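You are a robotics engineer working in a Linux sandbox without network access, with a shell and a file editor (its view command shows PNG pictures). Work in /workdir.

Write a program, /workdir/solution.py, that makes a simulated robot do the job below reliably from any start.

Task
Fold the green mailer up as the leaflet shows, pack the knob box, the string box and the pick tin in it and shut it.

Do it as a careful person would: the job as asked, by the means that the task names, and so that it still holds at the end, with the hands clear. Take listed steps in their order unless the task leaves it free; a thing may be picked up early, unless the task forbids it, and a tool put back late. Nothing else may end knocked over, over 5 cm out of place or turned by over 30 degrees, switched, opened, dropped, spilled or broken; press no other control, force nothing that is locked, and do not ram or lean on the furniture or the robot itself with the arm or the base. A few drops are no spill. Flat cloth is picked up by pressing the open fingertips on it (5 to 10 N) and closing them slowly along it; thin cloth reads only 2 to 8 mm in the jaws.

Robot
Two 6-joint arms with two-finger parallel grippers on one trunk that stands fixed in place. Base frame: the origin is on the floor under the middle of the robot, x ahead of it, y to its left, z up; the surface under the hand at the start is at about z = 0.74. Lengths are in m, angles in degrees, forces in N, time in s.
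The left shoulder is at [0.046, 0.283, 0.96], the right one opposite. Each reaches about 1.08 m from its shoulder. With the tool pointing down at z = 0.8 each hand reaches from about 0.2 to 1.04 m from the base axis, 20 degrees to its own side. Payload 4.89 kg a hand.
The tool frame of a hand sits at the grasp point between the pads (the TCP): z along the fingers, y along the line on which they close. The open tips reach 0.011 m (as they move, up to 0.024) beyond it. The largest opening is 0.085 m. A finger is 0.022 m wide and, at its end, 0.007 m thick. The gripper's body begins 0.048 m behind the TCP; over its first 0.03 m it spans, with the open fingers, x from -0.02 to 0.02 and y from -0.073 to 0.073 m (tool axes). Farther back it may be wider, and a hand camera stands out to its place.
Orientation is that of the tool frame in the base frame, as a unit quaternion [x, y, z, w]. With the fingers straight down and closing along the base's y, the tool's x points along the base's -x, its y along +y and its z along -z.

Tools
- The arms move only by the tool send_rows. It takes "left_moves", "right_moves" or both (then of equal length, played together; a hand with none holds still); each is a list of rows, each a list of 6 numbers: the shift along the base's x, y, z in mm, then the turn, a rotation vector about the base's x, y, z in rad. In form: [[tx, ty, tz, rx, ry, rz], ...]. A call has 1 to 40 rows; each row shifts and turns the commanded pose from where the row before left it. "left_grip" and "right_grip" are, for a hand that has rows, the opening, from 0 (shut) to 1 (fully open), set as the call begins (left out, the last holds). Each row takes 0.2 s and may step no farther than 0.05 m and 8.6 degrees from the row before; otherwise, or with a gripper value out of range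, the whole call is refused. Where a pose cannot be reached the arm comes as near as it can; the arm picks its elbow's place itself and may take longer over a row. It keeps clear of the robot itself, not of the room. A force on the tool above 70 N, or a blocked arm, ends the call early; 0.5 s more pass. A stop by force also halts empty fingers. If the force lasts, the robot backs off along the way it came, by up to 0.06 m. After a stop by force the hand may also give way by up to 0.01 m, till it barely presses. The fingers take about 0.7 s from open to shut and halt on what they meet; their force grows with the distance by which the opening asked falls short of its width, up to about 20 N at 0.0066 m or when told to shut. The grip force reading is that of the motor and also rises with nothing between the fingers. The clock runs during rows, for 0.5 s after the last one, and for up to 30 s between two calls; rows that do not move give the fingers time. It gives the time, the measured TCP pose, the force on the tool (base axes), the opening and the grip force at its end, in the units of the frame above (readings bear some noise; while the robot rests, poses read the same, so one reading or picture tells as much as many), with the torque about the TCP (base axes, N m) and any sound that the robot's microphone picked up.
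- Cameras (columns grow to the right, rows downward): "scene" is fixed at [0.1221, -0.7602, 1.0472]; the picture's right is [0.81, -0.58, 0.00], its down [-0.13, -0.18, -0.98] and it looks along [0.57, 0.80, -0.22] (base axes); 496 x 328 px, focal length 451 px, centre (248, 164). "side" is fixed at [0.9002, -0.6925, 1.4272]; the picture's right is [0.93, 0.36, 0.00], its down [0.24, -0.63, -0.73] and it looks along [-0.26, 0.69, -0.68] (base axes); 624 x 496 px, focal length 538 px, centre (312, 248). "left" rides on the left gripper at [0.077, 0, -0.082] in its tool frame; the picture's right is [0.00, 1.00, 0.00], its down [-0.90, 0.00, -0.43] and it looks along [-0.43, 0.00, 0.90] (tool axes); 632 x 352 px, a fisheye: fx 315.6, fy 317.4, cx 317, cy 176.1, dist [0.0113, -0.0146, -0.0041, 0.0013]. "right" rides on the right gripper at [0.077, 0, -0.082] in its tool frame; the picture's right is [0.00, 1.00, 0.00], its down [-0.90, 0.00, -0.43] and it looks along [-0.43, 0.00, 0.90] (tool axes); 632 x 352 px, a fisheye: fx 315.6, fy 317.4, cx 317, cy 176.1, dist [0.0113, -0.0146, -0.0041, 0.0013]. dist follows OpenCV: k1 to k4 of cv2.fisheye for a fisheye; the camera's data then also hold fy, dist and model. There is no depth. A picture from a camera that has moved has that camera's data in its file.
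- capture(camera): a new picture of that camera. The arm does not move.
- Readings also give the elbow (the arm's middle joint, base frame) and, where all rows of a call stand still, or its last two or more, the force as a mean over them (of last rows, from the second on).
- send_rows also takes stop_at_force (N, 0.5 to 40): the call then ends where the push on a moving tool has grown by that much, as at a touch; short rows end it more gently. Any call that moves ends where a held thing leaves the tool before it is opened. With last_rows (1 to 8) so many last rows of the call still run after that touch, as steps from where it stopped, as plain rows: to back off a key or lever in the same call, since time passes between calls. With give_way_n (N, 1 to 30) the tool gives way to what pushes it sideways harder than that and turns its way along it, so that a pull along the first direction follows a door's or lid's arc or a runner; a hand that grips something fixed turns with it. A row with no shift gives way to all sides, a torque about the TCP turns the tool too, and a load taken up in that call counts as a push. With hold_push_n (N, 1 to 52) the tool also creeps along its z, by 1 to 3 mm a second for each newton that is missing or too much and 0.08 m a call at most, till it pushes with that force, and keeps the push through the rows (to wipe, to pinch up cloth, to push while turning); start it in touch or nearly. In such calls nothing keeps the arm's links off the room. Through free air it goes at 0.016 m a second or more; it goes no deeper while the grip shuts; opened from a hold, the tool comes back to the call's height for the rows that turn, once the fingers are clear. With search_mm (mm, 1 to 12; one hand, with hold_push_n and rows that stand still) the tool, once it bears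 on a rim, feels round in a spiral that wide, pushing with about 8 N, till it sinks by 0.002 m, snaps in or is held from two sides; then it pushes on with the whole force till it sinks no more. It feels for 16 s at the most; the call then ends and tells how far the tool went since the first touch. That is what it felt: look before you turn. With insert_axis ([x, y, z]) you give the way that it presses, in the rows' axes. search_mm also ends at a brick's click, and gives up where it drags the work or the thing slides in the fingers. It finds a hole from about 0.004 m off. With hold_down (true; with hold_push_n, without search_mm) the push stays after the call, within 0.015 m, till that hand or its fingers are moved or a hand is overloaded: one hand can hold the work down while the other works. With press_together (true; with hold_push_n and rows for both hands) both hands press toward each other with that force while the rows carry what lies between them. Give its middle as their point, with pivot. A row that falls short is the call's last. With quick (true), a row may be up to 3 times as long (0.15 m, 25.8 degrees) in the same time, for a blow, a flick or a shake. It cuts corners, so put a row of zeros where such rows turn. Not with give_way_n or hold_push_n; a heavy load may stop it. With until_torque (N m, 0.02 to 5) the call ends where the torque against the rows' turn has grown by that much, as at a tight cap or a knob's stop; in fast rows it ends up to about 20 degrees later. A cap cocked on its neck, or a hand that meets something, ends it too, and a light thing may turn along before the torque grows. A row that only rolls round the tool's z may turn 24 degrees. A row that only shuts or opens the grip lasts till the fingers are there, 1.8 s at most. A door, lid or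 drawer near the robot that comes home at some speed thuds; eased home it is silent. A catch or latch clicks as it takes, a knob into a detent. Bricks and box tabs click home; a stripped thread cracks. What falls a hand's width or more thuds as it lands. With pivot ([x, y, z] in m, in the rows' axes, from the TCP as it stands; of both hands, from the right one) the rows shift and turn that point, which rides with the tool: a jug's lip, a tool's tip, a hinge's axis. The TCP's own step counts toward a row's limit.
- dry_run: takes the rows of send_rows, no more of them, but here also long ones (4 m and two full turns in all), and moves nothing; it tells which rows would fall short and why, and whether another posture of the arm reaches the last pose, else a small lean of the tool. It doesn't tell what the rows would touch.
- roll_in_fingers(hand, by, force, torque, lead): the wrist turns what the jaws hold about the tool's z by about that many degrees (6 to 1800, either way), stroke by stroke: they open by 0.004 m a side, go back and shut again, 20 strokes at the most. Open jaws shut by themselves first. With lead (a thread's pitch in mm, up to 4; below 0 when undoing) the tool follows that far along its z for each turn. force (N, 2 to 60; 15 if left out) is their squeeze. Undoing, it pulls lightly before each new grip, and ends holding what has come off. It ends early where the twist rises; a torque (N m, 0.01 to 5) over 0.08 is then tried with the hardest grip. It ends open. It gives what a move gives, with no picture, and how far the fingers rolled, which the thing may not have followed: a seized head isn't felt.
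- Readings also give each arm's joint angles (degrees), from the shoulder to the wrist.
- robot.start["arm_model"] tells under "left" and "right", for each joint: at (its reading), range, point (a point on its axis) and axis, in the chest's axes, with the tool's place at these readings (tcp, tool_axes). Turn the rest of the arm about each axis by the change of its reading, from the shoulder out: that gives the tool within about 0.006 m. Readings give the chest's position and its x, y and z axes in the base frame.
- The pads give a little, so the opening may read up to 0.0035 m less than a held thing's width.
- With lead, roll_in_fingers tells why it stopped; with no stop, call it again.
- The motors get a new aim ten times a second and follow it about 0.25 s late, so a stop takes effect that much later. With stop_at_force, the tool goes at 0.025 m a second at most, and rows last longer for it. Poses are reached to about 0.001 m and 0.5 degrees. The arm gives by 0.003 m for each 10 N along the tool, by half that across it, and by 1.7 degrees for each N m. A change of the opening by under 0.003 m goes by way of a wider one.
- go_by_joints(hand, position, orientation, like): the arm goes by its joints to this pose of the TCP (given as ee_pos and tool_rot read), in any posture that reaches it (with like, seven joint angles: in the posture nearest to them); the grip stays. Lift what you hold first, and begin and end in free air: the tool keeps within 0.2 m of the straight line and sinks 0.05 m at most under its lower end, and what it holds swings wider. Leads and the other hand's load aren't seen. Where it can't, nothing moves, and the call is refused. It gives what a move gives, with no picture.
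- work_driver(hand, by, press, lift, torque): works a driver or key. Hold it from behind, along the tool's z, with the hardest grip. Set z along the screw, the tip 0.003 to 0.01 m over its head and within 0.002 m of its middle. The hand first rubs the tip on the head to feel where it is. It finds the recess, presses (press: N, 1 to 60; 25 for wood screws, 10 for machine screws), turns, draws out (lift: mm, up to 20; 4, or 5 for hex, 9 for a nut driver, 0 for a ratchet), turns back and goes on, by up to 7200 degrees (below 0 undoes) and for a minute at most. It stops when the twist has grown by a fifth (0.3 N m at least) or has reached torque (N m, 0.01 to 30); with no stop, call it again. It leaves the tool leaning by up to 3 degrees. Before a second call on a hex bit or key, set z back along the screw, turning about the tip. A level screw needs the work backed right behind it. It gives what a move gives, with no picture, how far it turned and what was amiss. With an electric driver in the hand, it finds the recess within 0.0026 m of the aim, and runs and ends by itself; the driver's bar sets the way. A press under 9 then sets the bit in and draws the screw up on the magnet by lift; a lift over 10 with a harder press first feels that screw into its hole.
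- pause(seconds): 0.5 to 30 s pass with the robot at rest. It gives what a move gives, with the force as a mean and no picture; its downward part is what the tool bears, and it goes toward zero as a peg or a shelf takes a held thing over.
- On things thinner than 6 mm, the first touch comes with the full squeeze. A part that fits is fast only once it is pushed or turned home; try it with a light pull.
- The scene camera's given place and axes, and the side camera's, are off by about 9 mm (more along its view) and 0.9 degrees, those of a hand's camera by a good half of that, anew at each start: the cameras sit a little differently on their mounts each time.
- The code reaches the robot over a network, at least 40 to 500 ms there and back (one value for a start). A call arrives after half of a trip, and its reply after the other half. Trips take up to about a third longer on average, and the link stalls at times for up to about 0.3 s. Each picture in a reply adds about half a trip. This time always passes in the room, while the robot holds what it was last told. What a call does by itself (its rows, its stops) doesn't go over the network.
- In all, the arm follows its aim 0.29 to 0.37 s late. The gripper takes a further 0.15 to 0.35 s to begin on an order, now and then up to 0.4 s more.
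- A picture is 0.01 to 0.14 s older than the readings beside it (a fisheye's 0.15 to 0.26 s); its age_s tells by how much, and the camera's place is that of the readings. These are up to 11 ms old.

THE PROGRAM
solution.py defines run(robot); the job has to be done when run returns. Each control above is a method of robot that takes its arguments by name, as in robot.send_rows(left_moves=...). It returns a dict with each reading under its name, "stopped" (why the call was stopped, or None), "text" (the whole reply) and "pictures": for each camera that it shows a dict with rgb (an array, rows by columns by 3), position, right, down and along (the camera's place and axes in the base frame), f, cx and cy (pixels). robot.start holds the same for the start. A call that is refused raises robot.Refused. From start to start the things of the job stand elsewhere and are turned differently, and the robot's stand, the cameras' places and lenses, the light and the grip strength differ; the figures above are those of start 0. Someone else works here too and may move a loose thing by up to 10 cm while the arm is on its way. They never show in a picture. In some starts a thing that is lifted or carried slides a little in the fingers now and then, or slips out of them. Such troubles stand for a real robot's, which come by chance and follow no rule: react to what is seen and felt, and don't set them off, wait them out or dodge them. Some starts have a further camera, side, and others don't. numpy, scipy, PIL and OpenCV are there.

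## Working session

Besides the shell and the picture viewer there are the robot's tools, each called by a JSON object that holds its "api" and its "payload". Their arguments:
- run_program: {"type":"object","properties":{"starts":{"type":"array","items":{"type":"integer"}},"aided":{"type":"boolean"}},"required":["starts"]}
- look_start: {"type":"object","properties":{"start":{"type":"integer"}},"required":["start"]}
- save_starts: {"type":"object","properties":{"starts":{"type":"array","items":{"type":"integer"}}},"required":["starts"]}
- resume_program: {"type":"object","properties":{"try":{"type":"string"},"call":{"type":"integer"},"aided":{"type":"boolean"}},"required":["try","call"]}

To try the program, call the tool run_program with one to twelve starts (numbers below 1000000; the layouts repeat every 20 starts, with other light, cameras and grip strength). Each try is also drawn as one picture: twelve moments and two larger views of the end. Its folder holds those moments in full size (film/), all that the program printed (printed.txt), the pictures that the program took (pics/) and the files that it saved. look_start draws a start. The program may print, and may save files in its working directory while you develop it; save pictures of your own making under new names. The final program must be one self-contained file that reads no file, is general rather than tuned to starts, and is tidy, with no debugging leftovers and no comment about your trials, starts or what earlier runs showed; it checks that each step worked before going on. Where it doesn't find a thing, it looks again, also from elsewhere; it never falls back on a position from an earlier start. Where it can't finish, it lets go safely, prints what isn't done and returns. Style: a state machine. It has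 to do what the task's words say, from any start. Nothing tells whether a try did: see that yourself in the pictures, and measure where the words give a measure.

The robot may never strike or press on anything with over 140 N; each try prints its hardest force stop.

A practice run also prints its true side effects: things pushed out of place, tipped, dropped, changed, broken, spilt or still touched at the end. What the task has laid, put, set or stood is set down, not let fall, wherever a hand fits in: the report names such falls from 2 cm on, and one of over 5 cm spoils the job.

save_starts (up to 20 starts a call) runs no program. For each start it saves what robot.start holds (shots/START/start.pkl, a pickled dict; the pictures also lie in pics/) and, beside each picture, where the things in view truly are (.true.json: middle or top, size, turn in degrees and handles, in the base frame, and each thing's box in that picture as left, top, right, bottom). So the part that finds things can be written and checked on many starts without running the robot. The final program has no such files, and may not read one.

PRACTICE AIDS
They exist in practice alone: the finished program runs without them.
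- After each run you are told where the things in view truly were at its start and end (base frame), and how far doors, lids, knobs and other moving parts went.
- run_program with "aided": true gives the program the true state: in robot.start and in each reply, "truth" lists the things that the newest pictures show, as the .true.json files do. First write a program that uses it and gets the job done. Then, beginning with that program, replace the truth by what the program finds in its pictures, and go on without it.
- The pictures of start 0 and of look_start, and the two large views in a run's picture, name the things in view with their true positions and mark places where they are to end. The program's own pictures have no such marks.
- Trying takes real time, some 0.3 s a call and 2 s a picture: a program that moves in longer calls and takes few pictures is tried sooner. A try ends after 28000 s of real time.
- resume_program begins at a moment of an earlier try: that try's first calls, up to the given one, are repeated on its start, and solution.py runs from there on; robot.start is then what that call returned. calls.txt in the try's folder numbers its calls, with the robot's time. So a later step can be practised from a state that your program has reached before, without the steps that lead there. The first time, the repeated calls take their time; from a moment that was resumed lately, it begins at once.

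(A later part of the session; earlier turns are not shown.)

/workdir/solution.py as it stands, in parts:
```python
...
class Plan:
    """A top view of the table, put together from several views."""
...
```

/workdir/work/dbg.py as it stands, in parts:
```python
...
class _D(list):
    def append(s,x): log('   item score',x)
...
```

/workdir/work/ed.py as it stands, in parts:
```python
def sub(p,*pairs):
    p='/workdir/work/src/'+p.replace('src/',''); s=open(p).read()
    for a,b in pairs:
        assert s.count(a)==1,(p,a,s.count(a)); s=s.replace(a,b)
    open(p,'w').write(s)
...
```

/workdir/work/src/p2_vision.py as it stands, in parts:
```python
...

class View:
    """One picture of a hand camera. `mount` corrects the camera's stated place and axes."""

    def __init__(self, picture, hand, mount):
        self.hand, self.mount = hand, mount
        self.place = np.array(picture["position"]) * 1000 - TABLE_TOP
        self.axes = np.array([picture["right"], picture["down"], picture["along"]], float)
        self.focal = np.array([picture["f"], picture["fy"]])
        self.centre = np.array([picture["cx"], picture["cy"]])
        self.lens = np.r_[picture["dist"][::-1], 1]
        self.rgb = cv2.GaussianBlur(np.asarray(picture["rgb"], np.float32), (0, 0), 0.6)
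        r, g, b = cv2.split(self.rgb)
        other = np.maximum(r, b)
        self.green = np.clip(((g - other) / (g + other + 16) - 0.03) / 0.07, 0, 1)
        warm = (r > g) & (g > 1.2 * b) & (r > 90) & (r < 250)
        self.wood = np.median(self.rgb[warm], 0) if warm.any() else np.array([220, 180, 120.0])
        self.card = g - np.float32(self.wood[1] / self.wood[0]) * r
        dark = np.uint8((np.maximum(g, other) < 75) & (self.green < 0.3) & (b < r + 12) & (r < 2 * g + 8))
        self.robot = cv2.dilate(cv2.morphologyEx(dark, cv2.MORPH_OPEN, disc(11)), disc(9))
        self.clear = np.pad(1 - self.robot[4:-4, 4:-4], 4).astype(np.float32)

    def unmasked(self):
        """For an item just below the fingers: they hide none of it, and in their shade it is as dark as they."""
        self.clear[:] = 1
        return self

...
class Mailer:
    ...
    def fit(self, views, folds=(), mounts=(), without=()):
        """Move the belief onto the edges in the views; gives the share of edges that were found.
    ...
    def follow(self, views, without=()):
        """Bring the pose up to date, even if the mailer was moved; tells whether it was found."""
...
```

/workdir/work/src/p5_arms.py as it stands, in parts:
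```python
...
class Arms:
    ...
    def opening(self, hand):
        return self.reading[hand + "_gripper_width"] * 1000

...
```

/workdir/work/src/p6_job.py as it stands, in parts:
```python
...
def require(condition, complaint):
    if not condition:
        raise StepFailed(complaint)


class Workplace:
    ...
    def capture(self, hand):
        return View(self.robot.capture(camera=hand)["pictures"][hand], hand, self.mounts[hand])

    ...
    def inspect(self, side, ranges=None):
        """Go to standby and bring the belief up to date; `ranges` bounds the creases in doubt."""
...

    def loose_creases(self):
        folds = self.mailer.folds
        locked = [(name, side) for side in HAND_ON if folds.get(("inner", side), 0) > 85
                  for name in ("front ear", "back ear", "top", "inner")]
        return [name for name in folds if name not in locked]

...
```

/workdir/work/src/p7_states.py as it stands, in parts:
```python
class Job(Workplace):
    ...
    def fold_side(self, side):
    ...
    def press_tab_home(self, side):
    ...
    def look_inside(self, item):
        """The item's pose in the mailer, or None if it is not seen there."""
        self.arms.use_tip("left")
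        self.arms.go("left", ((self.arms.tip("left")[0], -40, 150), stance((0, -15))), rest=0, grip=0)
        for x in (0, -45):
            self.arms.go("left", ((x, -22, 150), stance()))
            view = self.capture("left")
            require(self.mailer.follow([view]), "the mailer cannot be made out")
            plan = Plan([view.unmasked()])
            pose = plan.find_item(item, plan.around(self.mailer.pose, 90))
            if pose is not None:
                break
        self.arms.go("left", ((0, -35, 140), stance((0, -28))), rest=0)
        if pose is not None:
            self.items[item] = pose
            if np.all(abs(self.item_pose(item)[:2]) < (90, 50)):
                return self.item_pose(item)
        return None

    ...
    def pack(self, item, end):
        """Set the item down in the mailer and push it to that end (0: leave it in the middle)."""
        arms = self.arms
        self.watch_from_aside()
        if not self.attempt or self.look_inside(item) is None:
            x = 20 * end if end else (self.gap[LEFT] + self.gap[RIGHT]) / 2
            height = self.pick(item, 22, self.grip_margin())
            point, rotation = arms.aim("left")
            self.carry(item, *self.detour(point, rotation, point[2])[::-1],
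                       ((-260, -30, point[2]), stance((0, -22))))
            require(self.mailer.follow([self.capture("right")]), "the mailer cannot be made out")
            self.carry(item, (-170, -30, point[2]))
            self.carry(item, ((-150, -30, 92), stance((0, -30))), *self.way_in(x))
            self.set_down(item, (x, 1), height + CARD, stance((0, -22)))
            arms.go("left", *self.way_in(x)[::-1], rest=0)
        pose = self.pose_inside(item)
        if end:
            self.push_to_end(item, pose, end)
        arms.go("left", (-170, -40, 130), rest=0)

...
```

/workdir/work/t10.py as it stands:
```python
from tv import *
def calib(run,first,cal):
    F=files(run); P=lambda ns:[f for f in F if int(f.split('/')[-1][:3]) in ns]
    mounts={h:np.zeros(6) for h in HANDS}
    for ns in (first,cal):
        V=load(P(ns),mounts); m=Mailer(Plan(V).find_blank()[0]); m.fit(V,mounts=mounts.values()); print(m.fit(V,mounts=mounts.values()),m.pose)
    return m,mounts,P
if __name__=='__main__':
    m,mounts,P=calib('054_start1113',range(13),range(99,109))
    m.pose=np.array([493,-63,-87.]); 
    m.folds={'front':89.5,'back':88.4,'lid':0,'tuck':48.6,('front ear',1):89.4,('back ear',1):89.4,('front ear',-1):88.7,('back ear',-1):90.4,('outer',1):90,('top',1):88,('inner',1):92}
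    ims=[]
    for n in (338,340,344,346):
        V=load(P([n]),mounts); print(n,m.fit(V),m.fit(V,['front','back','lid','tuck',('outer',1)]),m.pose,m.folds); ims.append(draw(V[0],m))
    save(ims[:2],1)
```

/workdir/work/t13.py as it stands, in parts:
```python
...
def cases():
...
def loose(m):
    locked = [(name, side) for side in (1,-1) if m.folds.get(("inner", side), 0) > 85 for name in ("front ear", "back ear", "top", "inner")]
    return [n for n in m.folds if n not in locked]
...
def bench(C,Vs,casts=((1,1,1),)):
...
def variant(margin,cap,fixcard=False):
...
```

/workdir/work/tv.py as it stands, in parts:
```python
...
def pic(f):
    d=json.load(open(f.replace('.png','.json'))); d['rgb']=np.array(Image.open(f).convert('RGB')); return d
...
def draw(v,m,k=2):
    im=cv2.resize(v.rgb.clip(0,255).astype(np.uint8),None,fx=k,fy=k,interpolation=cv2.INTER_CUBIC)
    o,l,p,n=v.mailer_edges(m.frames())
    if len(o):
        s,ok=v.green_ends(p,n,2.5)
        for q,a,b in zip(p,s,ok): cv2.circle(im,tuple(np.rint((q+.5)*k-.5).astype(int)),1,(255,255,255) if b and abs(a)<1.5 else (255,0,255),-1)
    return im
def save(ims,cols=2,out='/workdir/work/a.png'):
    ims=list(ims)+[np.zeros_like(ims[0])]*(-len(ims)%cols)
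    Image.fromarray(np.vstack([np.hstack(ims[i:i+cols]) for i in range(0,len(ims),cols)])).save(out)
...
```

```bash
cd /workdir/work; cat > t16.py <<'EOF'
from t13 import *
m,mounts,P=calib('054_start1117',range(12),range(108,117))
ims=[]
for V in (View,variant(.08,60)):
  m.pose=np.array([492,-128,-85.])
  m.folds={'front':89.5,'back':88.4,'lid':0,'tuck':48.6}
  for s in (1,-1): m.folds.update({('front ear',s):89.4,('back ear',s):89.4,('outer',s):89.5,('top',s):88,('inner',s):92})
  v=V(pic(P([475])[0]),'right',mounts['right']); print(m.fit([v]),m.fit([v],loose(m)),m.pose)
  for n in (431,454,461,483,488,500,512):
    v=V(pic(P([n])[0]),'left',mounts['left']); print(n,m.fit([v]),m.pose)
    if n in (483,488): ims.append(draw(v,m)[:,300:1000])
save(ims,2)
EOF
time python t16.py
```

```text
0.9892116182572614 [ 485.48 -127.29   12.81]
0.9588080631025416 [ 490.9  -129.87  -85.67]
0.5910780669144982 0.7142857142857143 [ 492.24 -126.85  -84.75]
431 0.7587548638132295 [ 491.16 -131.47  -83.9 ]
454 0.7213740458015268 [ 490.99 -131.22  -84.  ]
461 0.7193675889328063 [ 491.22 -131.46  -83.95]
483 0.7322834645669292 [ 491.05 -131.46  -83.95]
488 0.7704280155642024 [ 491.06 -131.45  -83.92]
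500 0.7683397683397684 [ 491.05 -131.48  -83.94]
512 0.7509578544061303 [ 491.12 -131.33  -83.97]
0.6096654275092936 0.7317073170731707 [ 492.24 -127.01  -84.79]
431 0.77734375 [ 491.27 -132.25  -83.76]
454 0.7938931297709924 [ 491.08 -132.1   -83.83]
461 0.788 [ 491.32 -132.26  -83.78]
483 0.7890625 [ 491.15 -132.26  -83.77]
488 0.7859922178988327 [ 491.15 -132.26  -83.74]
500 0.7829457364341085 [ 491.15 -132.26  -83.77]
512 0.7868217054263565 [ 491.22 -132.16  -83.78]
real	0m3.614s
user	0m3.691s
sys	0m0.097s
```

View /workdir/work/a.png

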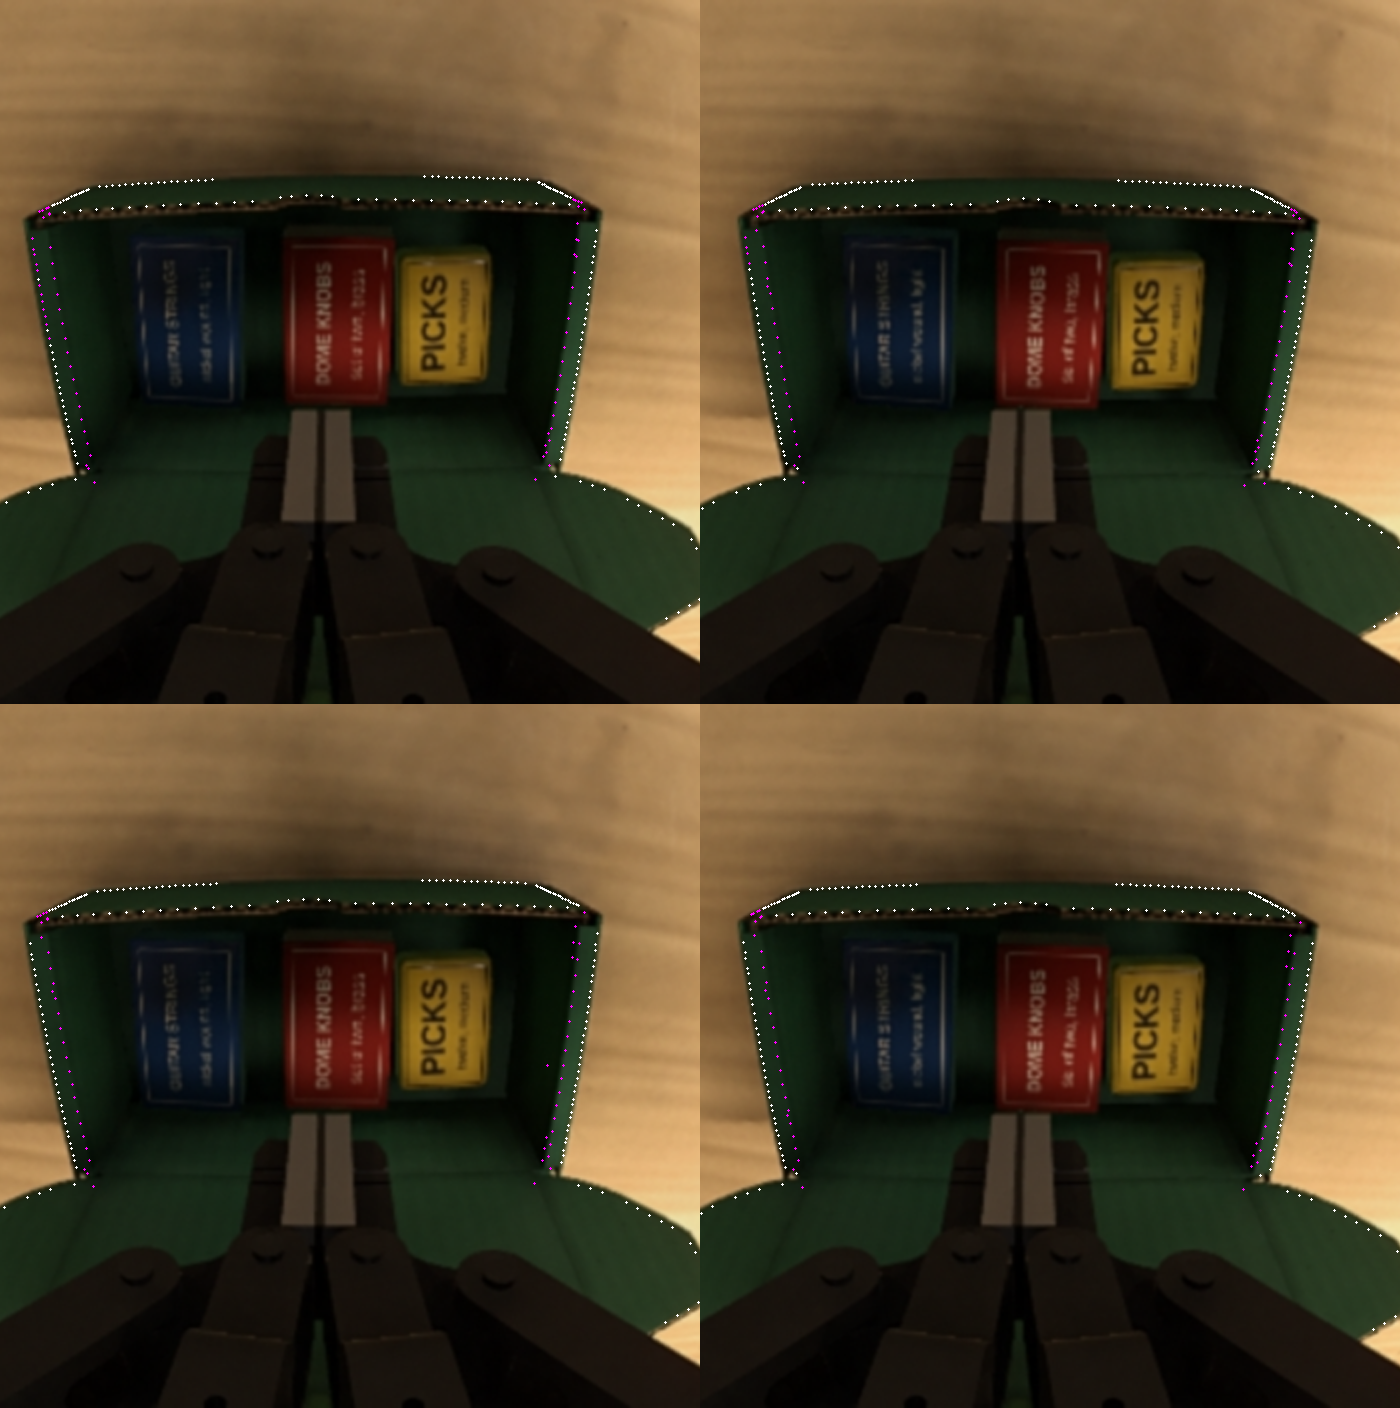

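```bash
cd /workdir/work; cat > t16.py <<'EOF'
from t13 import *
m,mounts,P=calib('054_start1117',range(12),range(108,117))
for V in (View,variant(.08,60)):
  m.pose=np.array([492,-130,-85.])
  m.folds={'front':89.5,'back':88.4,'lid':0,'tuck':48.6}
  for s in (1,-1): m.folds.update({('front ear',s):89.4,('back ear',s):89.4})
  for n in (345,350,356,401,406,415,424,431,435,445,454,461,465,475,483,488,496,500):
    f=P([n])[0]; h='left' if f.endswith('left.png') else 'right'; v=V(pic(f),h,mounts[h])
    if n in(345,401): s=1 if n==345 else -1; m.folds.update({('outer',s):90,('top',s):88,('inner',s):92})
    a=[m.fit([v])]
    if n in (345,350,356,401,406,435,465,496): a+=[m.fit([v],loose(m)),m.fit([v],loose(m))]
    print(n,h,np.array(a),m.pose,np.array([m.folds.get(k,0) for k in('front','back','lid',('outer',1),('outer',-1))]))
EOF
time python t16.py
```

```text
0.9892116182572614 [ 485.48 -127.29   12.81]
0.9588080631025416 [ 490.9  -129.87  -85.67]
345 right [0.6  0.81 0.82] [ 492.19 -127.71  -84.45] [86.96 86.12  4.56 91.79  0.  ]
350 left [0.75 0.88 0.88] [ 491.56 -129.93  -84.26] [88.01 91.74 -2.89 91.27  0.  ]
356 left [0.89 0.9  0.88] [ 491.75 -130.1   -84.22] [87.9  92.37 -4.55 92.97  0.  ]
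401 left [0.77 0.85 0.87] [ 492.62 -130.23  -84.41] [87.59 90.2  -1.08 92.69 89.97]
406 right [0.7  0.75 0.75] [ 490.64 -125.87  -84.26] [86.59 86.59  3.83 91.8  88.26]
415 right [0.71] [ 491.61 -123.79  -84.64] [86.59 86.59  3.83 91.8  88.26]
424 left [0.61] [ 491.75 -129.52  -83.74] [86.59 86.59  3.83 91.8  88.26]
431 left [0.6] [ 492.2  -132.19  -83.87] [86.59 86.59  3.83 91.8  88.26]
435 right [0.71 0.69 0.7 ] [ 490.97 -128.43  -84.17] [86.6  86.26  4.45 91.8  87.79]
445 right [0.7] [ 492.25 -126.21  -84.6 ] [86.6  86.26  4.45 91.8  87.79]
454 left [0.59] [ 491.82 -132.21  -83.77] [86.6  86.26  4.45 91.8  87.79]
461 left [0.62] [ 492.36 -132.29  -83.67] [86.6  86.26  4.45 91.8  87.79]
465 right [0.66 0.69 0.68] [ 490.93 -127.21  -84.26] [86.76 86.27  3.81 90.63 88.2 ]
475 right [0.7] [ 491.84 -126.09  -84.68] [86.76 86.27  3.81 90.63 88.2 ]
483 left [0.56] [ 491.82 -131.84  -83.84] [86.76 86.27  3.81 90.63 88.2 ]
488 left [0.57] [ 491.97 -131.38  -83.85] [86.76 86.27  3.81 90.63 88.2 ]
496 right [0.7 0.7 0.7] [ 491.11 -128.21  -84.15] [87.08 85.84  5.02 91.86 91.19]
500 left [0.66] [ 491.65 -130.53  -83.96] [87.08 85.84  5.02 91.86 91.19]
345 right [0.61 0.82 0.82] [ 492.2  -127.79  -84.46] [86.95 85.93  4.9  91.88  0.  ]
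350 left [0.77 0.85 0.87] [ 491.63 -130.21  -84.23] [87.96 91.78 -2.97 91.51  0.  ]
356 left [0.86 0.9  0.9 ] [ 491.74 -130.07  -84.22] [87.98 92.34 -4.37 93.01  0.  ]
401 left [0.8  0.87 0.86] [ 492.6  -130.25  -84.42] [87.62 90.31 -1.33 91.78 89.93]
406 right [0.72 0.78 0.78] [ 490.65 -126.2   -84.26] [86.58 86.89  3.5  92.23 86.7 ]
415 right [0.74] [ 491.66 -124.01  -84.67] [86.58 86.89  3.5  92.23 86.7 ]
424 left [0.6] [ 491.84 -130.16  -83.71] [86.58 86.89  3.5  92.23 86.7 ]
431 left [0.63] [ 492.33 -132.65  -83.78] [86.58 86.89  3.5  92.23 86.7 ]
435 right [0.76 0.75 0.75] [ 490.98 -128.61  -84.19] [86.62 86.6   3.96 92.02 86.41]
445 right [0.71] [ 492.26 -126.45  -84.66] [86.62 86.6   3.96 92.02 86.41]
454 left [0.6] [ 492.01 -132.42  -83.68] [86.62 86.6   3.96 92.02 86.41]
461 left [0.63] [ 492.39 -132.41  -83.68] [86.62 86.6   3.96 92.02 86.41]
465 right [0.72 0.73 0.72] [ 490.92 -127.23  -84.27] [86.78 86.53  3.41 90.65 87.36]
475 right [0.72] [ 491.83 -126.31  -84.75] [86.78 86.53  3.41 90.65 87.36]
483 left [0.59] [ 491.89 -132.24  -84.01] [86.78 86.53  3.41 90.65 87.36]
488 left [0.61] [ 492.03 -132.05  -83.87] [86.78 86.53  3.41 90.65 87.36]
496 right [0.7 0.7 0.7] [ 491.12 -128.47  -84.16] [87.1  86.21  4.5  92.15 86.55]
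500 left [0.67] [ 491.8  -132.39  -83.73] [87.1  86.21  4.5  92.15 86.55]
real	0m4.832s
user	0m4.934s
sys	0m0.076s
```

```bash
cd /workdir/runs; for d in 04[489]_*; do grep -h click $d/log.txt | awk '{printf "%s:%s ", $1,$2}'; echo $d; done; grep -h click 049_start611/log.txt; cd ../work; grep -n "clicks" src/*.py; sed -n 318,386p src/p7_states.py; cat ed.py
```

```text
343:fold_side1426 395:fold_side1426 044_start201
044_start202
288:fold_side1426 382:fold_side1426 044_start203
044_start204
265:fold_side1426 320:fold_side1426 044_start205
044_start206
281:fold_side1426 358:fold_side1426 044_start209
044_start210
284:fold_side1426 347:fold_side1426/renew_holds 044_start211
044_start215
267:fold_side1426 335:fold_side1426 044_start216
279:fold_side1426 372:fold_side1426 044_start217
289:fold_side1454 337:fold_side1454 048_start202
266:fold_side1454 315:fold_side1454 048_start205
271:fold_side1454 315:fold_side1454 048_start500
254:fold_side1454 335:fold_side1454 048_start504
291:fold_side1454 341:fold_side1454 048_start506
262:fold_side1454 323:fold_side1454 048_start507
261:fold_side1454 318:fold_side1454 048_start508
245:fold_side1454 294:fold_side1454 048_start510
283:fold_side1454 334:fold_side1454 048_start512
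254:fold_side1454 316:fold_side1454 048_start513
269:fold_side1454 316:fold_side1454 048_start515
284:fold_side1454 330:fold_side1454 048_start518
306:fold_side1483 361:fold_side1483 049_start202
281:fold_side1483 336:fold_side1483 049_start512
252:fold_side1483 302:fold_side1483 049_start601
282:fold_side1483 331:fold_side1483 049_start602
273:fold_side1483 327:fold_side1483 049_start603
280:fold_side1483 327:fold_side1483 049_start609
260:fold_side1483 326:fold_side1483 049_start611
278:fold_side1483 321:fold_side1483 049_start612
244:fold_side1483 285:fold_side1483 049_start614
258:fold_side1483 302:fold_side1483 049_start616
289:fold_side1483 331:fold_side1483 049_start617
049_start619
260 fold_side1483 (lF[-2.4 -0.6 35.7]) R[100.6  -9.   29.1] F[ 4.1  1.6 -5.5] w11.6 heard: click stopped in row 7 (right hand): the held thing left the tool; the commanded pose is now the measured one
326 fold_side1483 L[-100.6   -8.1   19.8] F[-3.3  0.9 -0.4] w27.9 (rF[ 3.5  0.7 33.4]) heard: click
src/p5_arms.py:27:        self.offset, self.clicks = {}, 0
src/p5_arms.py:126:        self.clicks += "click" in self.reading["text"]
src/p7_states.py:355:        clicks, rolled_in = arms.clicks, arms.opening(hand) < 33
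src/p7_states.py:360:            if arms.clicks > clicks:
src/p7_states.py:363:        if arms.clicks > clicks:
src/p7_states.py:366:        require(arms.clicks > clicks and folds[outer] > 84, "the side wall did not lock")
                arms.go(hand, (120 * side, (start + end) / 2, 125), (200 * side, (start + end) / 2, 125), rest=0)
        require(min(mailer.folds["front"], mailer.folds["back"]) > 85, "the long walls do not stay upright")

    def fold_side(self, side):
        hand, arms, folds = HAND_ON[side], self.arms, self.mailer.folds
        outer, top, inner = ((name, side) for name in ("outer", "top", "inner"))

        def leaning(angle):
            return Rotation.from_euler("y", angle * side, degrees=True) * stance((0, -10))

        def about_hinge(angle, radius):
            x, z = (98.3, 1.5) + radius * heading(angle)
            return (x * side, -8, z), leaning(55)

        if self.attempt:
            self.mailer.measure(self.inspect(side, {outer: (0, 96)}), inner, 0, 110)
        self.inspect(side)
        self.square_walls(side)
        if folds.get(outer, 0) < 25 and self.mailer.point(inner, 226 * side, 0)[2] < 11:
            self.lift_edge(side, inner, (225.6 * side, -25), 60, 10, 57)
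            self.inspect(side, {inner: (0, 50)})
            require(folds[inner] > 9, "the side wall did not come off the table")
        arms.go(hand, ((250 * side, -8, 40), leaning(55)), rest=0)
        if folds.get(outer, 0) < 25:
            arms.go(hand, (244 * side, -8, 19), (240 * side, -8, 11),
                    *[about_hinge(a, np.interp(a, [4, 10, 25, 80], [119, 113, 108, 100]))
                      for a in np.linspace(4, 90, 16)],
                    *map(about_hinge, (70, 47, 36), (105, 117, 135)), step=14, rest=0)
        arms.go(hand, *map(about_hinge, (15, 7, 9.5, 13), (138, 110, 80, 58)),
                *[about_hinge(a, 52) for a in np.linspace(18, 78, 10)], (115 * side, -8, 42), step=12, rest=0)
        outer_finger = np.sign(leaning(0).apply([0, 1, 0])[0]) * side
        arms.use_tip(hand, 28, 14 * outer_finger)
        arms.go(hand, (124 * side, -8, 34), rest=5, grip=28)
        arms.resync(hand)
        roll = ((121, 49, 55), (102, 50, 55), (101, 45, 45), (101, 36, 42), (100.5, 21, 0))
        folds.update({top: 45, inner: 65})
        arms.go(hand, *[((x * side, -8, z), leaning(lean)) for x, z, lean in roll], step=4, turn=4, rest=3)
        clicks, rolled_in = arms.clicks, arms.opening(hand) < 33
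        for _ in range(7 if rolled_in else 1):  # Lift the tab over the floor, then draw it down into its slot.
            for opening, height in ((28, 21), (18, 25), (12, 28), (0, 28), (0, 17), (22, 20)):
                arms.use_tip(hand, max(opening, 9), max(opening, 9.6) / 2 * outer_finger)
                arms.go(hand, (100 * side, -8, height), step=2, rest=4, grip=opening)
            if arms.clicks > clicks:
                break
        self.press_tab_home(side)
        if arms.clicks > clicks:
            folds.update({outer: 90, top: 88, inner: 92})
        self.inspect(side, {outer: (30, 96)})
        require(arms.clicks > clicks and folds[outer] > 84, "the side wall did not lock")

    def press_tab_home(self, side):
        hand, arms = HAND_ON[side], self.arms
        arms.use_tip(hand)
        arms.go(hand, (95 * side, -8, 80), (130 * side, -30, 85), rest=0)
        arms.go(hand, ((130 * side, -30, 85), stance((0, -10), (side, 0))), (93 * side, -15, 80),
                (93 * side, -15, 72), grip=0)
        arms.resync(hand)
        for height in (66, 64, 62, 60):
            arms.go(hand, (93 * side, -15, height), step=2, rest=3)
            if arms.force(hand)[2] > 9:
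                break
        arms.go(hand, (93 * side, -15, 80), (160 * side, -35, 100), rest=0)

    # ------------------------------------------------------------ packing

    @staticmethod
    def way_in(x):
        """Past the front wall and under the tuck flap, down into the mailer."""
        steep = stance((0, -30))
def sub(p,*pairs):
    p='/workdir/work/src/'+p.replace('src/',''); s=open(p).read()
    for a,b in pairs:
        assert s.count(a)==1,(p,a,s.count(a)); s=s.replace(a,b)
    open(p,'w').write(s)
def cut(p,a,b,new):
    p='/workdir/work/src/'+p.replace('src/',''); s=open(p).read(); assert s.count(a)==1,(a,s.count(a))
    i=s.index(a); j=s.index(b,i+1) if b else len(s); open(p,'w').write(s[:i]+new+s[j:])
```

```bash
cd /workdir/work; python - <<'EOF'
from ed import *
sub('p2_vision.py',
('''class View:
''','''def greenness(r, g, b):
    other = np.maximum(r, b)
    return np.clip(((g - other) / (g + other + 16) - 0.03) / 0.07, 0, 1)


class View:
'''),
('''        other = np.maximum(r, b)
        self.green = np.clip(((g - other) / (g + other + 16) - 0.03) / 0.07, 0, 1)
''',''),
('''(np.maximum(g, other) < 75) & (self.green < 0.3)''','''(self.rgb.max(2) < 75) & (greenness(r, g, b) < 0.3)'''),
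('''4).astype(np.float32)
''','''4).astype(np.float32)
        # Under warm light, card in the shade hardly looks green; the black fingers tell how warm it is.
        black = (dark * self.robot > 0) & (r > 12)
        warmth = np.clip(0.92 - np.median(g[black] / r[black]), 0, 0.3) if black.any() else 0
        self.green = greenness(r - np.float32(warmth) * np.minimum(r, 60), g, b)
'''))
sub('p5_arms.py',('self.offset, self.clicks = {}, 0','self.offset, self.clicked = {}, False'),('self.clicks += "click"','self.clicked |= "click"'))
sub('p6_job.py',('''    def loose_creases(self):
''','''    def keep_in_sight(self, hand):
        """Take a picture from where the hand is, and bring the mailer's pose up to date by it."""
        view = self.capture(hand)
        require(self.mailer.follow([view]) or self.mailer.fit([view], self.loose_creases()) > 0.55,
                "the mailer cannot be made out")
        return view

    def loose_creases(self):
'''))
sub('p7_states.py',
('''            view = self.capture("left")
            require(self.mailer.follow([view]), "the mailer cannot be made out")
            plan = Plan([view.unmasked()])
''','''            plan = Plan([self.keep_in_sight("left").unmasked()])
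'''),
('''require(self.mailer.follow([self.capture("right")]), "the mailer cannot be made out")''','self.keep_in_sight("right")'),
('''    def fold_side(self, side):
''','''    def fold_side(self, side):
        """The side wall is locked once its tab has been heard to click and it is seen to stand."""
        arms, folds, outer = self.arms, self.mailer.folds, ("outer", side)
        if not (self.attempt and arms.clicked):
            arms.clicked = False
            self.roll_side(side)
        self.press_tab_home(side)
        if arms.clicked:
            folds.update({outer: 90, ("top", side): 88, ("inner", side): 92})
        self.inspect(side, {outer: (30, 96)})
        arms.clicked &= folds[outer] > 84
        require(arms.clicked, "the side wall did not lock")

    def roll_side(self, side):
        """Raise the side wall and roll it over the ears, down into the mailer."""
'''),
('clicks, rolled_in = arms.clicks, arms.opening(hand) < 33','rolled_in = arms.opening(hand) < 33'),
('''            if arms.clicks > clicks:
                break
        self.press_tab_home(side)
        if arms.clicks > clicks:
            folds.update({outer: 90, top: 88, inner: 92})
        self.inspect(side, {outer: (30, 96)})
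        require(arms.clicks > clicks and folds[outer] > 84, "the side wall did not lock")
''','''            if arms.clicked:
                break
'''))
EOF
python mk.py --final; cat > t17.py <<'EOF'
from t13 import *
C=cases(); bench(C,{'new':View})
import inspect
v=View(pic(C[0][2]),'right',np.zeros(6)); print(v.green.dtype)
EOF
python t17.py; awk 'length>120' ../solution.py; cd /workdir/runs;  grep -h -B3 "passed its limit" 04[489]_*/log.txt | grep -v "^!!" | cut -c1-200 | head -70
```

```text
0.9889152810768013 [719.13 -34.96 131.16]
0.9590163934426229 [494.74 -64.6  -87.3 ]
(1, 1, 1) new
  bend the tuck flap         34 mean [ 0.86  0.75  0.96 29.89] worst [ 0.78  1.85  3.18 28.84]
  fold in the left ears      31 mean [ 0.89  1.05  0.61 35.15] worst [ 0.78  2.54  2.   33.43]
  lock the right side wall   31 mean [ 0.9   1.1   0.72 35.75] worst [ 0.83  2.25  2.31 34.19]
  lock the left side wall    30 mean [ 0.81  1.43  1.04 15.85] worst [0.75 3.09 3.38 5.43]
  pack the string box        30 mean [ 0.87  1.88  1.47 20.27] worst [ 0.8   3.29  2.67 18.72]
  fold in the left wing      26 mean [ 0.82  2.66  1.28 13.9 ] worst [0.76 6.73 2.91 5.05]
  1113                       4 mean [ 0.82  2.93  0.25 19.78] worst [ 0.8   3.18  0.49 19.  ]
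float32
322 PIC left lI=20.5
323 fold_side1411 L[-179.1   -7.2   83.2] F[-0.6 -0.8  0.3] w0.1 (rF[ 6.2 -3.2 31.6])
324 PIC left lI=27.5 lT=2.7 lO=35.7
325 fold_side1414 L[-196.6   -5.4   39.1] F[-1.6 -0.1  0.5] w0.1 (rF[-3.9  0.   2.7]) stopped in row 7 (left hand): the force on the tool passed its limit at 73 N (the readings are from after the stop
326 fold_side1414/renew_holds  R[34.7 -6.6  5.7] F[ 5.9 -3.2 32.2] w0.0
--
  SEE 245 r [0.82, 0.85, 0.86] [ 3.  -1.5 -0.5] rFE=90(95) lFE=95(84) LID=-2(1) lBE=98(92) rI=17(21)
246 fold_side1409 (lF[-4.8 -1.5 33.5]) R[250.6  -7.4  38.5] F[ 0.1  0.4 -0.3] w0.0
247 PIC right
248 fold_side1411 (lF[-0.  -0.3  2.8]) R[226.4  -7.1  10.4] F[0.6 0.4 0.7] w0.0 stopped in row 5 (left hand): the force on the tool passed its limit at 70 N (the readings are from after the stop); the
--
52 place_blank1169/slide_blank/press L[385.4   3.1   3.3] F[-0.7  0.7  9.1] w0.0 R[ 577.6 -271.8    3.4] F[-1.2 -0.2  7.5] w0.0
53 place_blank1169/slide_blank/press L[385.5   3.1   3.2] F[-0.1 -0.4 14.1] w0.0 R[ 577.5 -271.8    3.2] F[-2.6  0.2 14.2] w0.0
54 place_blank1169/slide_blank L[511.2  23.5   3. ] F[-8.   2.8 18.8] w0.0 R[ 452.9 -306.5    3.6] F[ 6.4 -2.3 17. ] w0.0
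55 place_blank1169/slide_blank L[606.8 -16.    3.6] F[2.7 1.6 5. ] w0.0 R[ 380.1 -263.3    3.2] F[-2.9 -0.4  4.9] w0.0 stopped in row 32 (right hand): the force on the tool passed its limit at 70 N (t
--
  SEE 246 r [0.83, 0.8, 0.81] [ 1.5 -1.3  0.5] rFE=84(90) LID=-3(1) lBE=99(93) rI=14
247 fold_side1435 (lF[-3.4 -0.3 32.8]) R[248.2  -5.4  42.7] F[-0.6  0.   0.6] w0.1
248 fold_side1437 (lF[-5.3 -0.5 35.1]) R[180.5  -7.7  84.4] F[ 0.2 -0.4  0.1] w0.1
249 fold_side1441 (lF[-0.2  0.5  1.1]) R[202.8  -5.9  34.9] F[-0.5  0.3 -0.1] w0.1 stopped in row 9 (left hand): the force on the tool passed its limit at 70 N (the readings are from after the stop); 
--
254 fold_side1454 (lF[ 0.5  7.  35.9]) R[98.  -8.  23.3] F[-4.5 -0.5  5.7] w29.1
255 fold_side1454 (lF[ 4.4  5.3 35.5]) R[96.8 -8.5 24.7] F[-10.4   0.3   0. ] w19.6
256 fold_side1454 (lF[ 5.2  4.8 35.5]) R[97.2 -8.6 26.3] F[-7.9  1.4 -3.5] w13.4
257 fold_side1454 (lF[ 5.2  3.1 38.5]) R[95.4 -9.1 27.1] F[-11.8   0.5  -3.5] w9.7 stopped in row 3 (left hand): the force on the tool passed its limit at 70 N (the readings are from after the stop); 
--
54 place_blank1184/slide_blank/press L[392.6 -22.5   3.1] F[ 1.1  2.2 12.5] w0.0 R[ 593.5 -290.     3.6] F[-1.6  0.1  8.3] w0.0
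55 place_blank1184/slide_blank/press L[392.7 -22.5   3.2] F[ 1.4  2.9 17.1] w0.0 R[ 593.5 -290.     3.4] F[-2.2  0.1 14.7] w0.0
56 place_blank1184/slide_blank L[520.3  13.6   3. ] F[-6.3 -0.7 15.6] w0.0 R[ 475.3 -317.8    3.2] F[ 4.8 -0.3 17.3] w0.0
57 place_blank1184/slide_blank L[631.4 -24.4   3.7] F[-0.8 -0.6  1.6] w0.0 R[ 388.6 -252.4    4. ] F[-1.1 -0.8  0.1] w0.0 stopped in row 40 (right hand): the force on the tool passed its limit at 70 N
--
  SEE 280 r [0.8, 0.81, 0.8] [ 1.  -0.9  0.3] rFE=86(90) B=93(89) LID=-7(0) rI=15(21)
281 fold_side1464 (lF[-4.6 -1.6 35.9]) R[250.7  -7.5  40.9] F[-0.2  0.2  0.3] w0.0
282 fold_side1466 (lF[-4.3 -1.4 34.6]) R[179.1  -7.2  85.1] F[ 0.3 -0.6  0.3] w0.0
283 fold_side1470 (lF[ 0.5 -3.1  6.9]) R[200.   -6.9  37.6] F[-0.1 -0.2  0.2] w0.0 stopped in row 10 (right hand): the force on the tool passed its limit at 85 N (the readings are from after the stop)
284 fold_side1470/renew_holds L[-34.   -8.6   6. ] F[ 0.9  2.9 34.5] w0.3 
--
68 fold_front1310/lift_edge/settle (lF[-0.1  5.9 36.8]) R[  28.1 -127.7   -0.1] F[0.1 0.  0.5] w0.0
69 fold_front1310/lift_edge/press (lF[-0.2  5.3 36.7]) R[  28.  -127.7   -0.1] F[0.5 1.1 2.3] w0.0
70 fold_front1310/lift_edge/press (lF[-0.3  5.7 36.4]) R[  27.1 -125.2   -0. ] F[ 0.2 -1.2  3. ] w0.0
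71 fold_front1310/lift_edge/press (lF[-0.2  5.9 36.9]) R[  27.8 -123.    -0.2] F[ 0.2 -2.7  7.2] w0.0 stopped in row 4 (right hand): the force on the tool passed its limit at 70 N (the readings are fr
72 fold_front1310/lift_edge/press/renew_holds L[-0.4 33.4  3.4] F[-1.1  4.6 39.2] w0.1 
--
46 fold_front1310/lift_edge/press (lF[ 1.3  6.5 36.4]) R[  29.2 -127.2    0.6] F[-0.1  0.1 -0.1] w0.1
47 fold_front1310/lift_edge/press (lF[ 1.5  6.3 36.6]) R[  28.3 -126.2   -0.3] F[0.  0.1 0.4] w0.1
48 fold_front1310/lift_edge/press (lF[ 1.2  6.6 36.4]) R[  28.8 -126.6   -0.2] F[-0.9  0.9  2.1] w0.1
49 fold_front1310/lift_edge/press (lF[ 0.6  6.4 36.4]) R[  28.7 -124.2   -0.2] F[ 0.2 -2.1  5.7] w0.1 stopped in row 4 (right hand): the force on the tool passed its limit at 70 N (the readings are fr
50 fold_front1310/lift_edge/press/renew_holds L[-0.1 33.2  3.3] F[-1.6  7.5 35.9] w0.0 
--
54 place_blank1205/slide_blank/press L[366.8  21.5   3.3] F[-1.   0.9  9.8] w0.1 R[ 561.3 -250.5    3.1] F[-1.2  0.5 10. ] w0.0
55 place_blank1205/slide_blank/press L[366.8  21.5   3.1] F[-1.7  1.7 15.1] w0.1 R[ 561.3 -250.1    3.1] F[-2.5  0.6 17.2] w0.0
56 place_blank1205/slide_blank L[491.7  41.4   3.3] F[-5.9  2.3 15.9] w0.1 R[ 433.6 -288.7    3.5] F[ 8.1 -1.5 17.5] w0.0
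57 place_blank1205/slide_blank L[584.4  -3.5   3.9] F[0.9 0.5 1.7] w0.1 R[ 356.1 -250.4    3.3] F[-0.7 -0.5  2. ] w0.0 stopped in row 31 (right hand): the force on the tool passed its limit at 70 N (t
```

{"api": "run_program", "payload": {"starts": [1113,1200,1204,1208,1210,1212,1215,1218,1219,1213,1217,1202], "aided": false}}

```text
start 1113: the program ran to its end; ended at 1276 s after 522 calls; force stops 0; side effects: none; picture: runs/055_start1113/film.png
truly, at the start (base frame, m): green mailer middle [0.719, -0.035, 0.741], turned 131.0 degrees; knob box middle [0.537, 0.198, 0.751], turned -47.0 degrees; green mailer inside top [0.716, -0.038, 0.743], turned 131.0 degrees; string box middle [0.666, 0.298, 0.749], turned -81.0 degrees; pick tin middle [0.825, 0.222, 0.748], turned 112.0 degrees; green mailer lid middle [0.597, -0.143, 0.741], turned to -0.0 degrees (shut 90.0, open 0.0); green mailer tuck flap middle [0.539, -0.193, 0.741], turned to -0.0 degrees (shut 90.0, open 0.0); green mailer right lid wing middle [0.525, -0.06, 0.741], turned to 0.0 degrees (shut 90.0, open 0.0); green mailer back wall middle [0.657, -0.09, 0.741], turned to -0.0 degrees (shut 90.0, open 0.0); tailpiece middle [0.66, 0.37, 0.746], turned -93.0 degrees; green mailer right back ear middle [0.581, 0.0, 0.741], turned to 0.0 degrees (shut 90.0, open 0.0); green mailer left lid wing middle [0.669, -0.225, 0.741], turned to 0.0 degrees (shut 90.0, open 0.0); saddle bridge middle [0.66, 0.433, 0.747], turned -87.0 degrees; green mailer left back ear middle [0.736, -0.177, 0.741], turned to 0.0 degrees (shut 90.0, open 0.0); green mailer right outer wall middle [0.634, 0.062, 0.741], turned to -0.0 degrees (shut 90.0, open 0.0); green mailer right inner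 wall middle [0.59, 0.112, 0.741], turned to -0.0 degrees (shut 90.0, open 0.0)
truly, at the end (base frame, m): green mailer middle [0.497, -0.065, 0.741], turned -87.0 degrees; knob box middle [0.503, -0.061, 0.754], turned 5.0 degrees; green mailer inside top [0.501, -0.065, 0.743], turned -87.0 degrees; string box middle [0.503, -0.111, 0.752], turned 2.0 degrees; pick tin middle [0.499, -0.019, 0.751], turned -174.0 degrees; green mailer right wall top middle [0.502, -0.16, 0.803], turned to 85.4 degrees (shut 90.0, open 0.0); green mailer left wall top middle [0.492, 0.03, 0.803], turned to 85.6 degrees (shut 90.0, open 0.0); green mailer right front ear middle [0.472, -0.162, 0.771], turned to 89.4 degrees (shut 90.0, open 0.0); green mailer right outer wall middle [0.502, -0.164, 0.772], turned to 89.6 degrees (shut 90.0, open 0.0); green mailer right inner wall middle [0.501, -0.156, 0.773], turned to 93.9 degrees (shut 90.0, open 0.0); green mailer right lid wing middle [0.502, -0.151, 0.778], turned to 91.8 degrees (shut 90.0, open 0.0); green mailer left front ear middle [0.462, 0.028, 0.771], turned to 89.4 degrees (shut 90.0, open 0.0); green mailer left outer wall middle [0.491, 0.033, 0.772], turned to 89.6 degrees (shut 90.0, open 0.0); green mailer left inner wall middle [0.492, 0.026, 0.773], turned to 93.7 degrees (shut 90.0, open 0.0); green mailer left lid wing middle [0.493, 0.021, 0.778], turned to 92.3 degrees (shut 90.0, open 0.0); green mailer right back ear middle [0.53, -0.159, 0.77], turned to 89.5 degrees (shut 90.0, open 0.0)
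truly, parts that move: green mailer lid turns from 90 (shut) to 0 (open) degrees: -0 at the start, -11.5 to 91.4 on the way, 91.3 at the end; green mailer tuck flap turns from 90 (shut) to 0 (open) degrees: -0 at the start, -0 to 116.2 on the way, 88.3 at the end; green mailer right lid wing turns from 90 (shut) to 0 (open) degrees: 0 at the start, -0.2 to 169.8 on the way, 91.8 at the end; green mailer back wall turns from 90 (shut) to 0 (open) degrees: -0 at the start, -0.1 to 157.6 on the way, 91.2 at the end; green mailer right back ear turns from 90 (shut) to 0 (open) degrees: 0 at the start, -60.5 to 171.4 on the way, 89.5 at the end; green mailer left lid wing turns from 90 (shut) to 0 (open) degrees: 0 at the start, 0 to 170.5 on the way, 92.3 at the end; green mailer left back ear turns from 90 (shut) to 0 (open) degrees: 0 at the start, -60.5 to 165.4 on the way, 89.5 at the end; green mailer right outer wall turns from 90 (shut) to 0 (open) degrees: -0 at the start, -0.2 to 90.5 on the way, 89.6 at the end
The mailer is folded, packed and shut.

start 1200: the program ran to its end; ended at 1147 s after 538 calls; force stops 0; side effects: none; picture: runs/055_start1200/film.png
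truly, at the start (base frame, m): green mailer middle [0.695, -0.131, 0.741], turned 134.0 degrees; knob box middle [0.563, 0.145, 0.751], turned 85.0 degrees; green mailer inside top [0.692, -0.134, 0.743], turned 134.0 degrees; string box middle [0.674, 0.119, 0.749], turned 151.0 degrees; pick tin middle [0.766, 0.03, 0.748], turned 64.0 degrees; green mailer tuck flap middle [0.523, -0.297, 0.741], turned to -0.0 degrees (shut 90.0, open 0.0); green mailer lid middle [0.578, -0.244, 0.741], turned to -0.0 degrees (shut 90.0, open 0.0); green mailer left lid wing middle [0.654, -0.322, 0.741], turned to 0.0 degrees (shut 90.0, open 0.0); green mailer right lid wing middle [0.502, -0.165, 0.741], turned to 0.0 degrees (shut 90.0, open 0.0); green mailer back wall middle [0.636, -0.188, 0.741], turned to -0.0 degrees (shut 90.0, open 0.0); green mailer left back ear middle [0.718, -0.271, 0.741], turned to 0.0 degrees (shut 90.0, open 0.0); green mailer right back ear middle [0.555, -0.102, 0.741], turned to 0.0 degrees (shut 90.0, open 0.0); tailpiece middle [0.66, 0.22, 0.746], turned -93.0 degrees; green mailer left outer wall middle [0.784, -0.224, 0.741], turned to -0.0 degrees (shut 90.0, open 0.0); green mailer right inner wall middle [0.559, 0.01, 0.741], turned to -0.0 degrees (shut 90.0, open 0.0); saddle bridge middle [0.66, 0.283, 0.747], turned -87.0 degrees
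truly, at the end (base frame, m): green mailer middle [0.493, -0.204, 0.741], turned -85.0 degrees; knob box middle [0.499, -0.199, 0.754], turned -174.0 degrees; green mailer inside top [0.497, -0.203, 0.743], turned -85.0 degrees; string box middle [0.501, -0.248, 0.752], turned -178.0 degrees; pick tin middle [0.494, -0.156, 0.751], turned 6.0 degrees; green mailer right wall top middle [0.501, -0.299, 0.803], turned to 87.9 degrees (shut 90.0, open 0.0); green mailer left wall top middle [0.485, -0.109, 0.803], turned to 87.4 degrees (shut 90.0, open 0.0); green mailer right front ear middle [0.472, -0.301, 0.771], turned to 89.4 degrees (shut 90.0, open 0.0); green mailer right outer wall middle [0.501, -0.302, 0.772], turned to 89.5 degrees (shut 90.0, open 0.0); green mailer left front ear middle [0.455, -0.112, 0.771], turned to 89.5 degrees (shut 90.0, open 0.0); green mailer left outer wall middle [0.484, -0.106, 0.772], turned to 89.6 degrees (shut 90.0, open 0.0); green mailer right inner wall middle [0.501, -0.295, 0.773], turned to 91.4 degrees (shut 90.0, open 0.0); green mailer right lid wing middle [0.501, -0.288, 0.778], turned to 96.0 degrees (shut 90.0, open 0.0); green mailer left inner wall middle [0.485, -0.113, 0.773], turned to 91.9 degrees (shut 90.0, open 0.0); green mailer left lid wing middle [0.487, -0.118, 0.778], turned to 91.9 degrees (shut 90.0, open 0.0); green mailer right back ear middle [0.529, -0.296, 0.77], turned to 89.5 degrees (shut 90.0, open 0.0)
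truly, parts that move: green mailer tuck flap turns from 90 (shut) to 0 (open) degrees: -0 at the start, -0 to 118.5 on the way, 88.2 at the end; green mailer lid turns from 90 (shut) to 0 (open) degrees: -0 at the start, -14.2 to 91.5 on the way, 91.4 at the end; green mailer left lid wing turns from 90 (shut) to 0 (open) degrees: 0 at the start, 0 to 171 on the way, 91.9 at the end; green mailer right lid wing turns from 90 (shut) to 0 (open) degrees: 0 at the start, -0.1 to 168.8 on the way, 96 at the end; green mailer back wall turns from 90 (shut) to 0 (open) degrees: -0 at the start, -0.1 to 159.3 on the way, 91.2 at the end; green mailer left back ear turns from 90 (shut) to 0 (open) degrees: 0 at the start, -67 to 172 on the way, 89.5 at the end; green mailer right back ear turns from 90 (shut) to 0 (open) degrees: 0 at the start, -67 to 171.5 on the way, 89.5 at the end; green mailer left outer wall turns from 90 (shut) to 0 (open) degrees: -0 at the start, -0.2 to 90.5 on the way, 89.6 at the end
The mailer is folded, packed and shut.

start 1204: the program ran to its end; ended at 1067 s after 498 calls; force stops 0; side effects: none; picture: runs/055_start1204/film.png
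truly, at the start (base frame, m): green mailer middle [0.61, -0.15, 0.741], turned 58.0 degrees; knob box middle [0.558, 0.242, 0.751], turned 15.0 degrees; green mailer inside top [0.606, -0.148, 0.743], turned 58.0 degrees; string box middle [0.712, 0.243, 0.749], turned -102.0 degrees; pick tin middle [0.753, 0.131, 0.748], turned 79.0 degrees; green mailer back wall middle [0.54, -0.107, 0.741], turned to -0.0 degrees (shut 90.0, open 0.0); green mailer left back ear middle [0.479, -0.208, 0.741], turned to 0.0 degrees (shut 90.0, open 0.0); green mailer left outer wall middle [0.542, -0.26, 0.741], turned to -0.0 degrees (shut 90.0, open 0.0); green mailer lid middle [0.472, -0.065, 0.741], turned to -0.0 degrees (shut 90.0, open 0.0); green mailer left lid wing middle [0.414, -0.158, 0.741], turned to 0.0 degrees (shut 90.0, open 0.0); tailpiece middle [0.66, 0.32, 0.746], turned -93.0 degrees; green mailer left wall top middle [0.524, -0.289, 0.741], turned to -0.0 degrees (shut 90.0, open 0.0); green mailer front wall middle [0.679, -0.194, 0.741], turned to 0.0 degrees (shut 90.0, open 0.0); green mailer left front ear middle [0.616, -0.293, 0.741], turned to -0.0 degrees (shut 90.0, open 0.0); green mailer left inner wall middle [0.506, -0.317, 0.741], turned to -0.0 degrees (shut 90.0, open 0.0); thumbwheel middle [0.79, 0.31, 0.765], turned -90.0 degrees
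truly, at the end (base frame, m): green mailer middle [0.493, -0.123, 0.741], turned -85.0 degrees; knob box middle [0.497, -0.119, 0.754], turned 6.0 degrees; green mailer inside top [0.497, -0.123, 0.743], turned -85.0 degrees; string box middle [0.502, -0.168, 0.752], turned -178.0 degrees; pick tin middle [0.493, -0.077, 0.751], turned 7.0 degrees; green mailer right wall top middle [0.502, -0.218, 0.803], turned to 88.1 degrees (shut 90.0, open 0.0); green mailer left wall top middle [0.485, -0.028, 0.803], turned to 86.0 degrees (shut 90.0, open 0.0); green mailer right front ear middle [0.472, -0.22, 0.771], turned to 89.4 degrees (shut 90.0, open 0.0); green mailer right outer wall middle [0.502, -0.221, 0.772], turned to 89.5 degrees (shut 90.0, open 0.0); green mailer right inner wall middle [0.501, -0.214, 0.773], turned to 91.3 degrees (shut 90.0, open 0.0); green mailer right lid wing middle [0.502, -0.208, 0.778], turned to 93.0 degrees (shut 90.0, open 0.0); green mailer left front ear middle [0.455, -0.031, 0.771], turned to 89.4 degrees (shut 90.0, open 0.0); green mailer left outer wall middle [0.484, -0.025, 0.772], turned to 89.6 degrees (shut 90.0, open 0.0); green mailer left lid wing middle [0.487, -0.036, 0.778], turned to 89.6 degrees (shut 90.0, open 0.0); green mailer left inner wall middle [0.485, -0.032, 0.773], turned to 93.3 degrees (shut 90.0, open 0.0); green mailer right back ear middle [0.53, -0.215, 0.77], turned to 89.5 degrees (shut 90.0, open 0.0)
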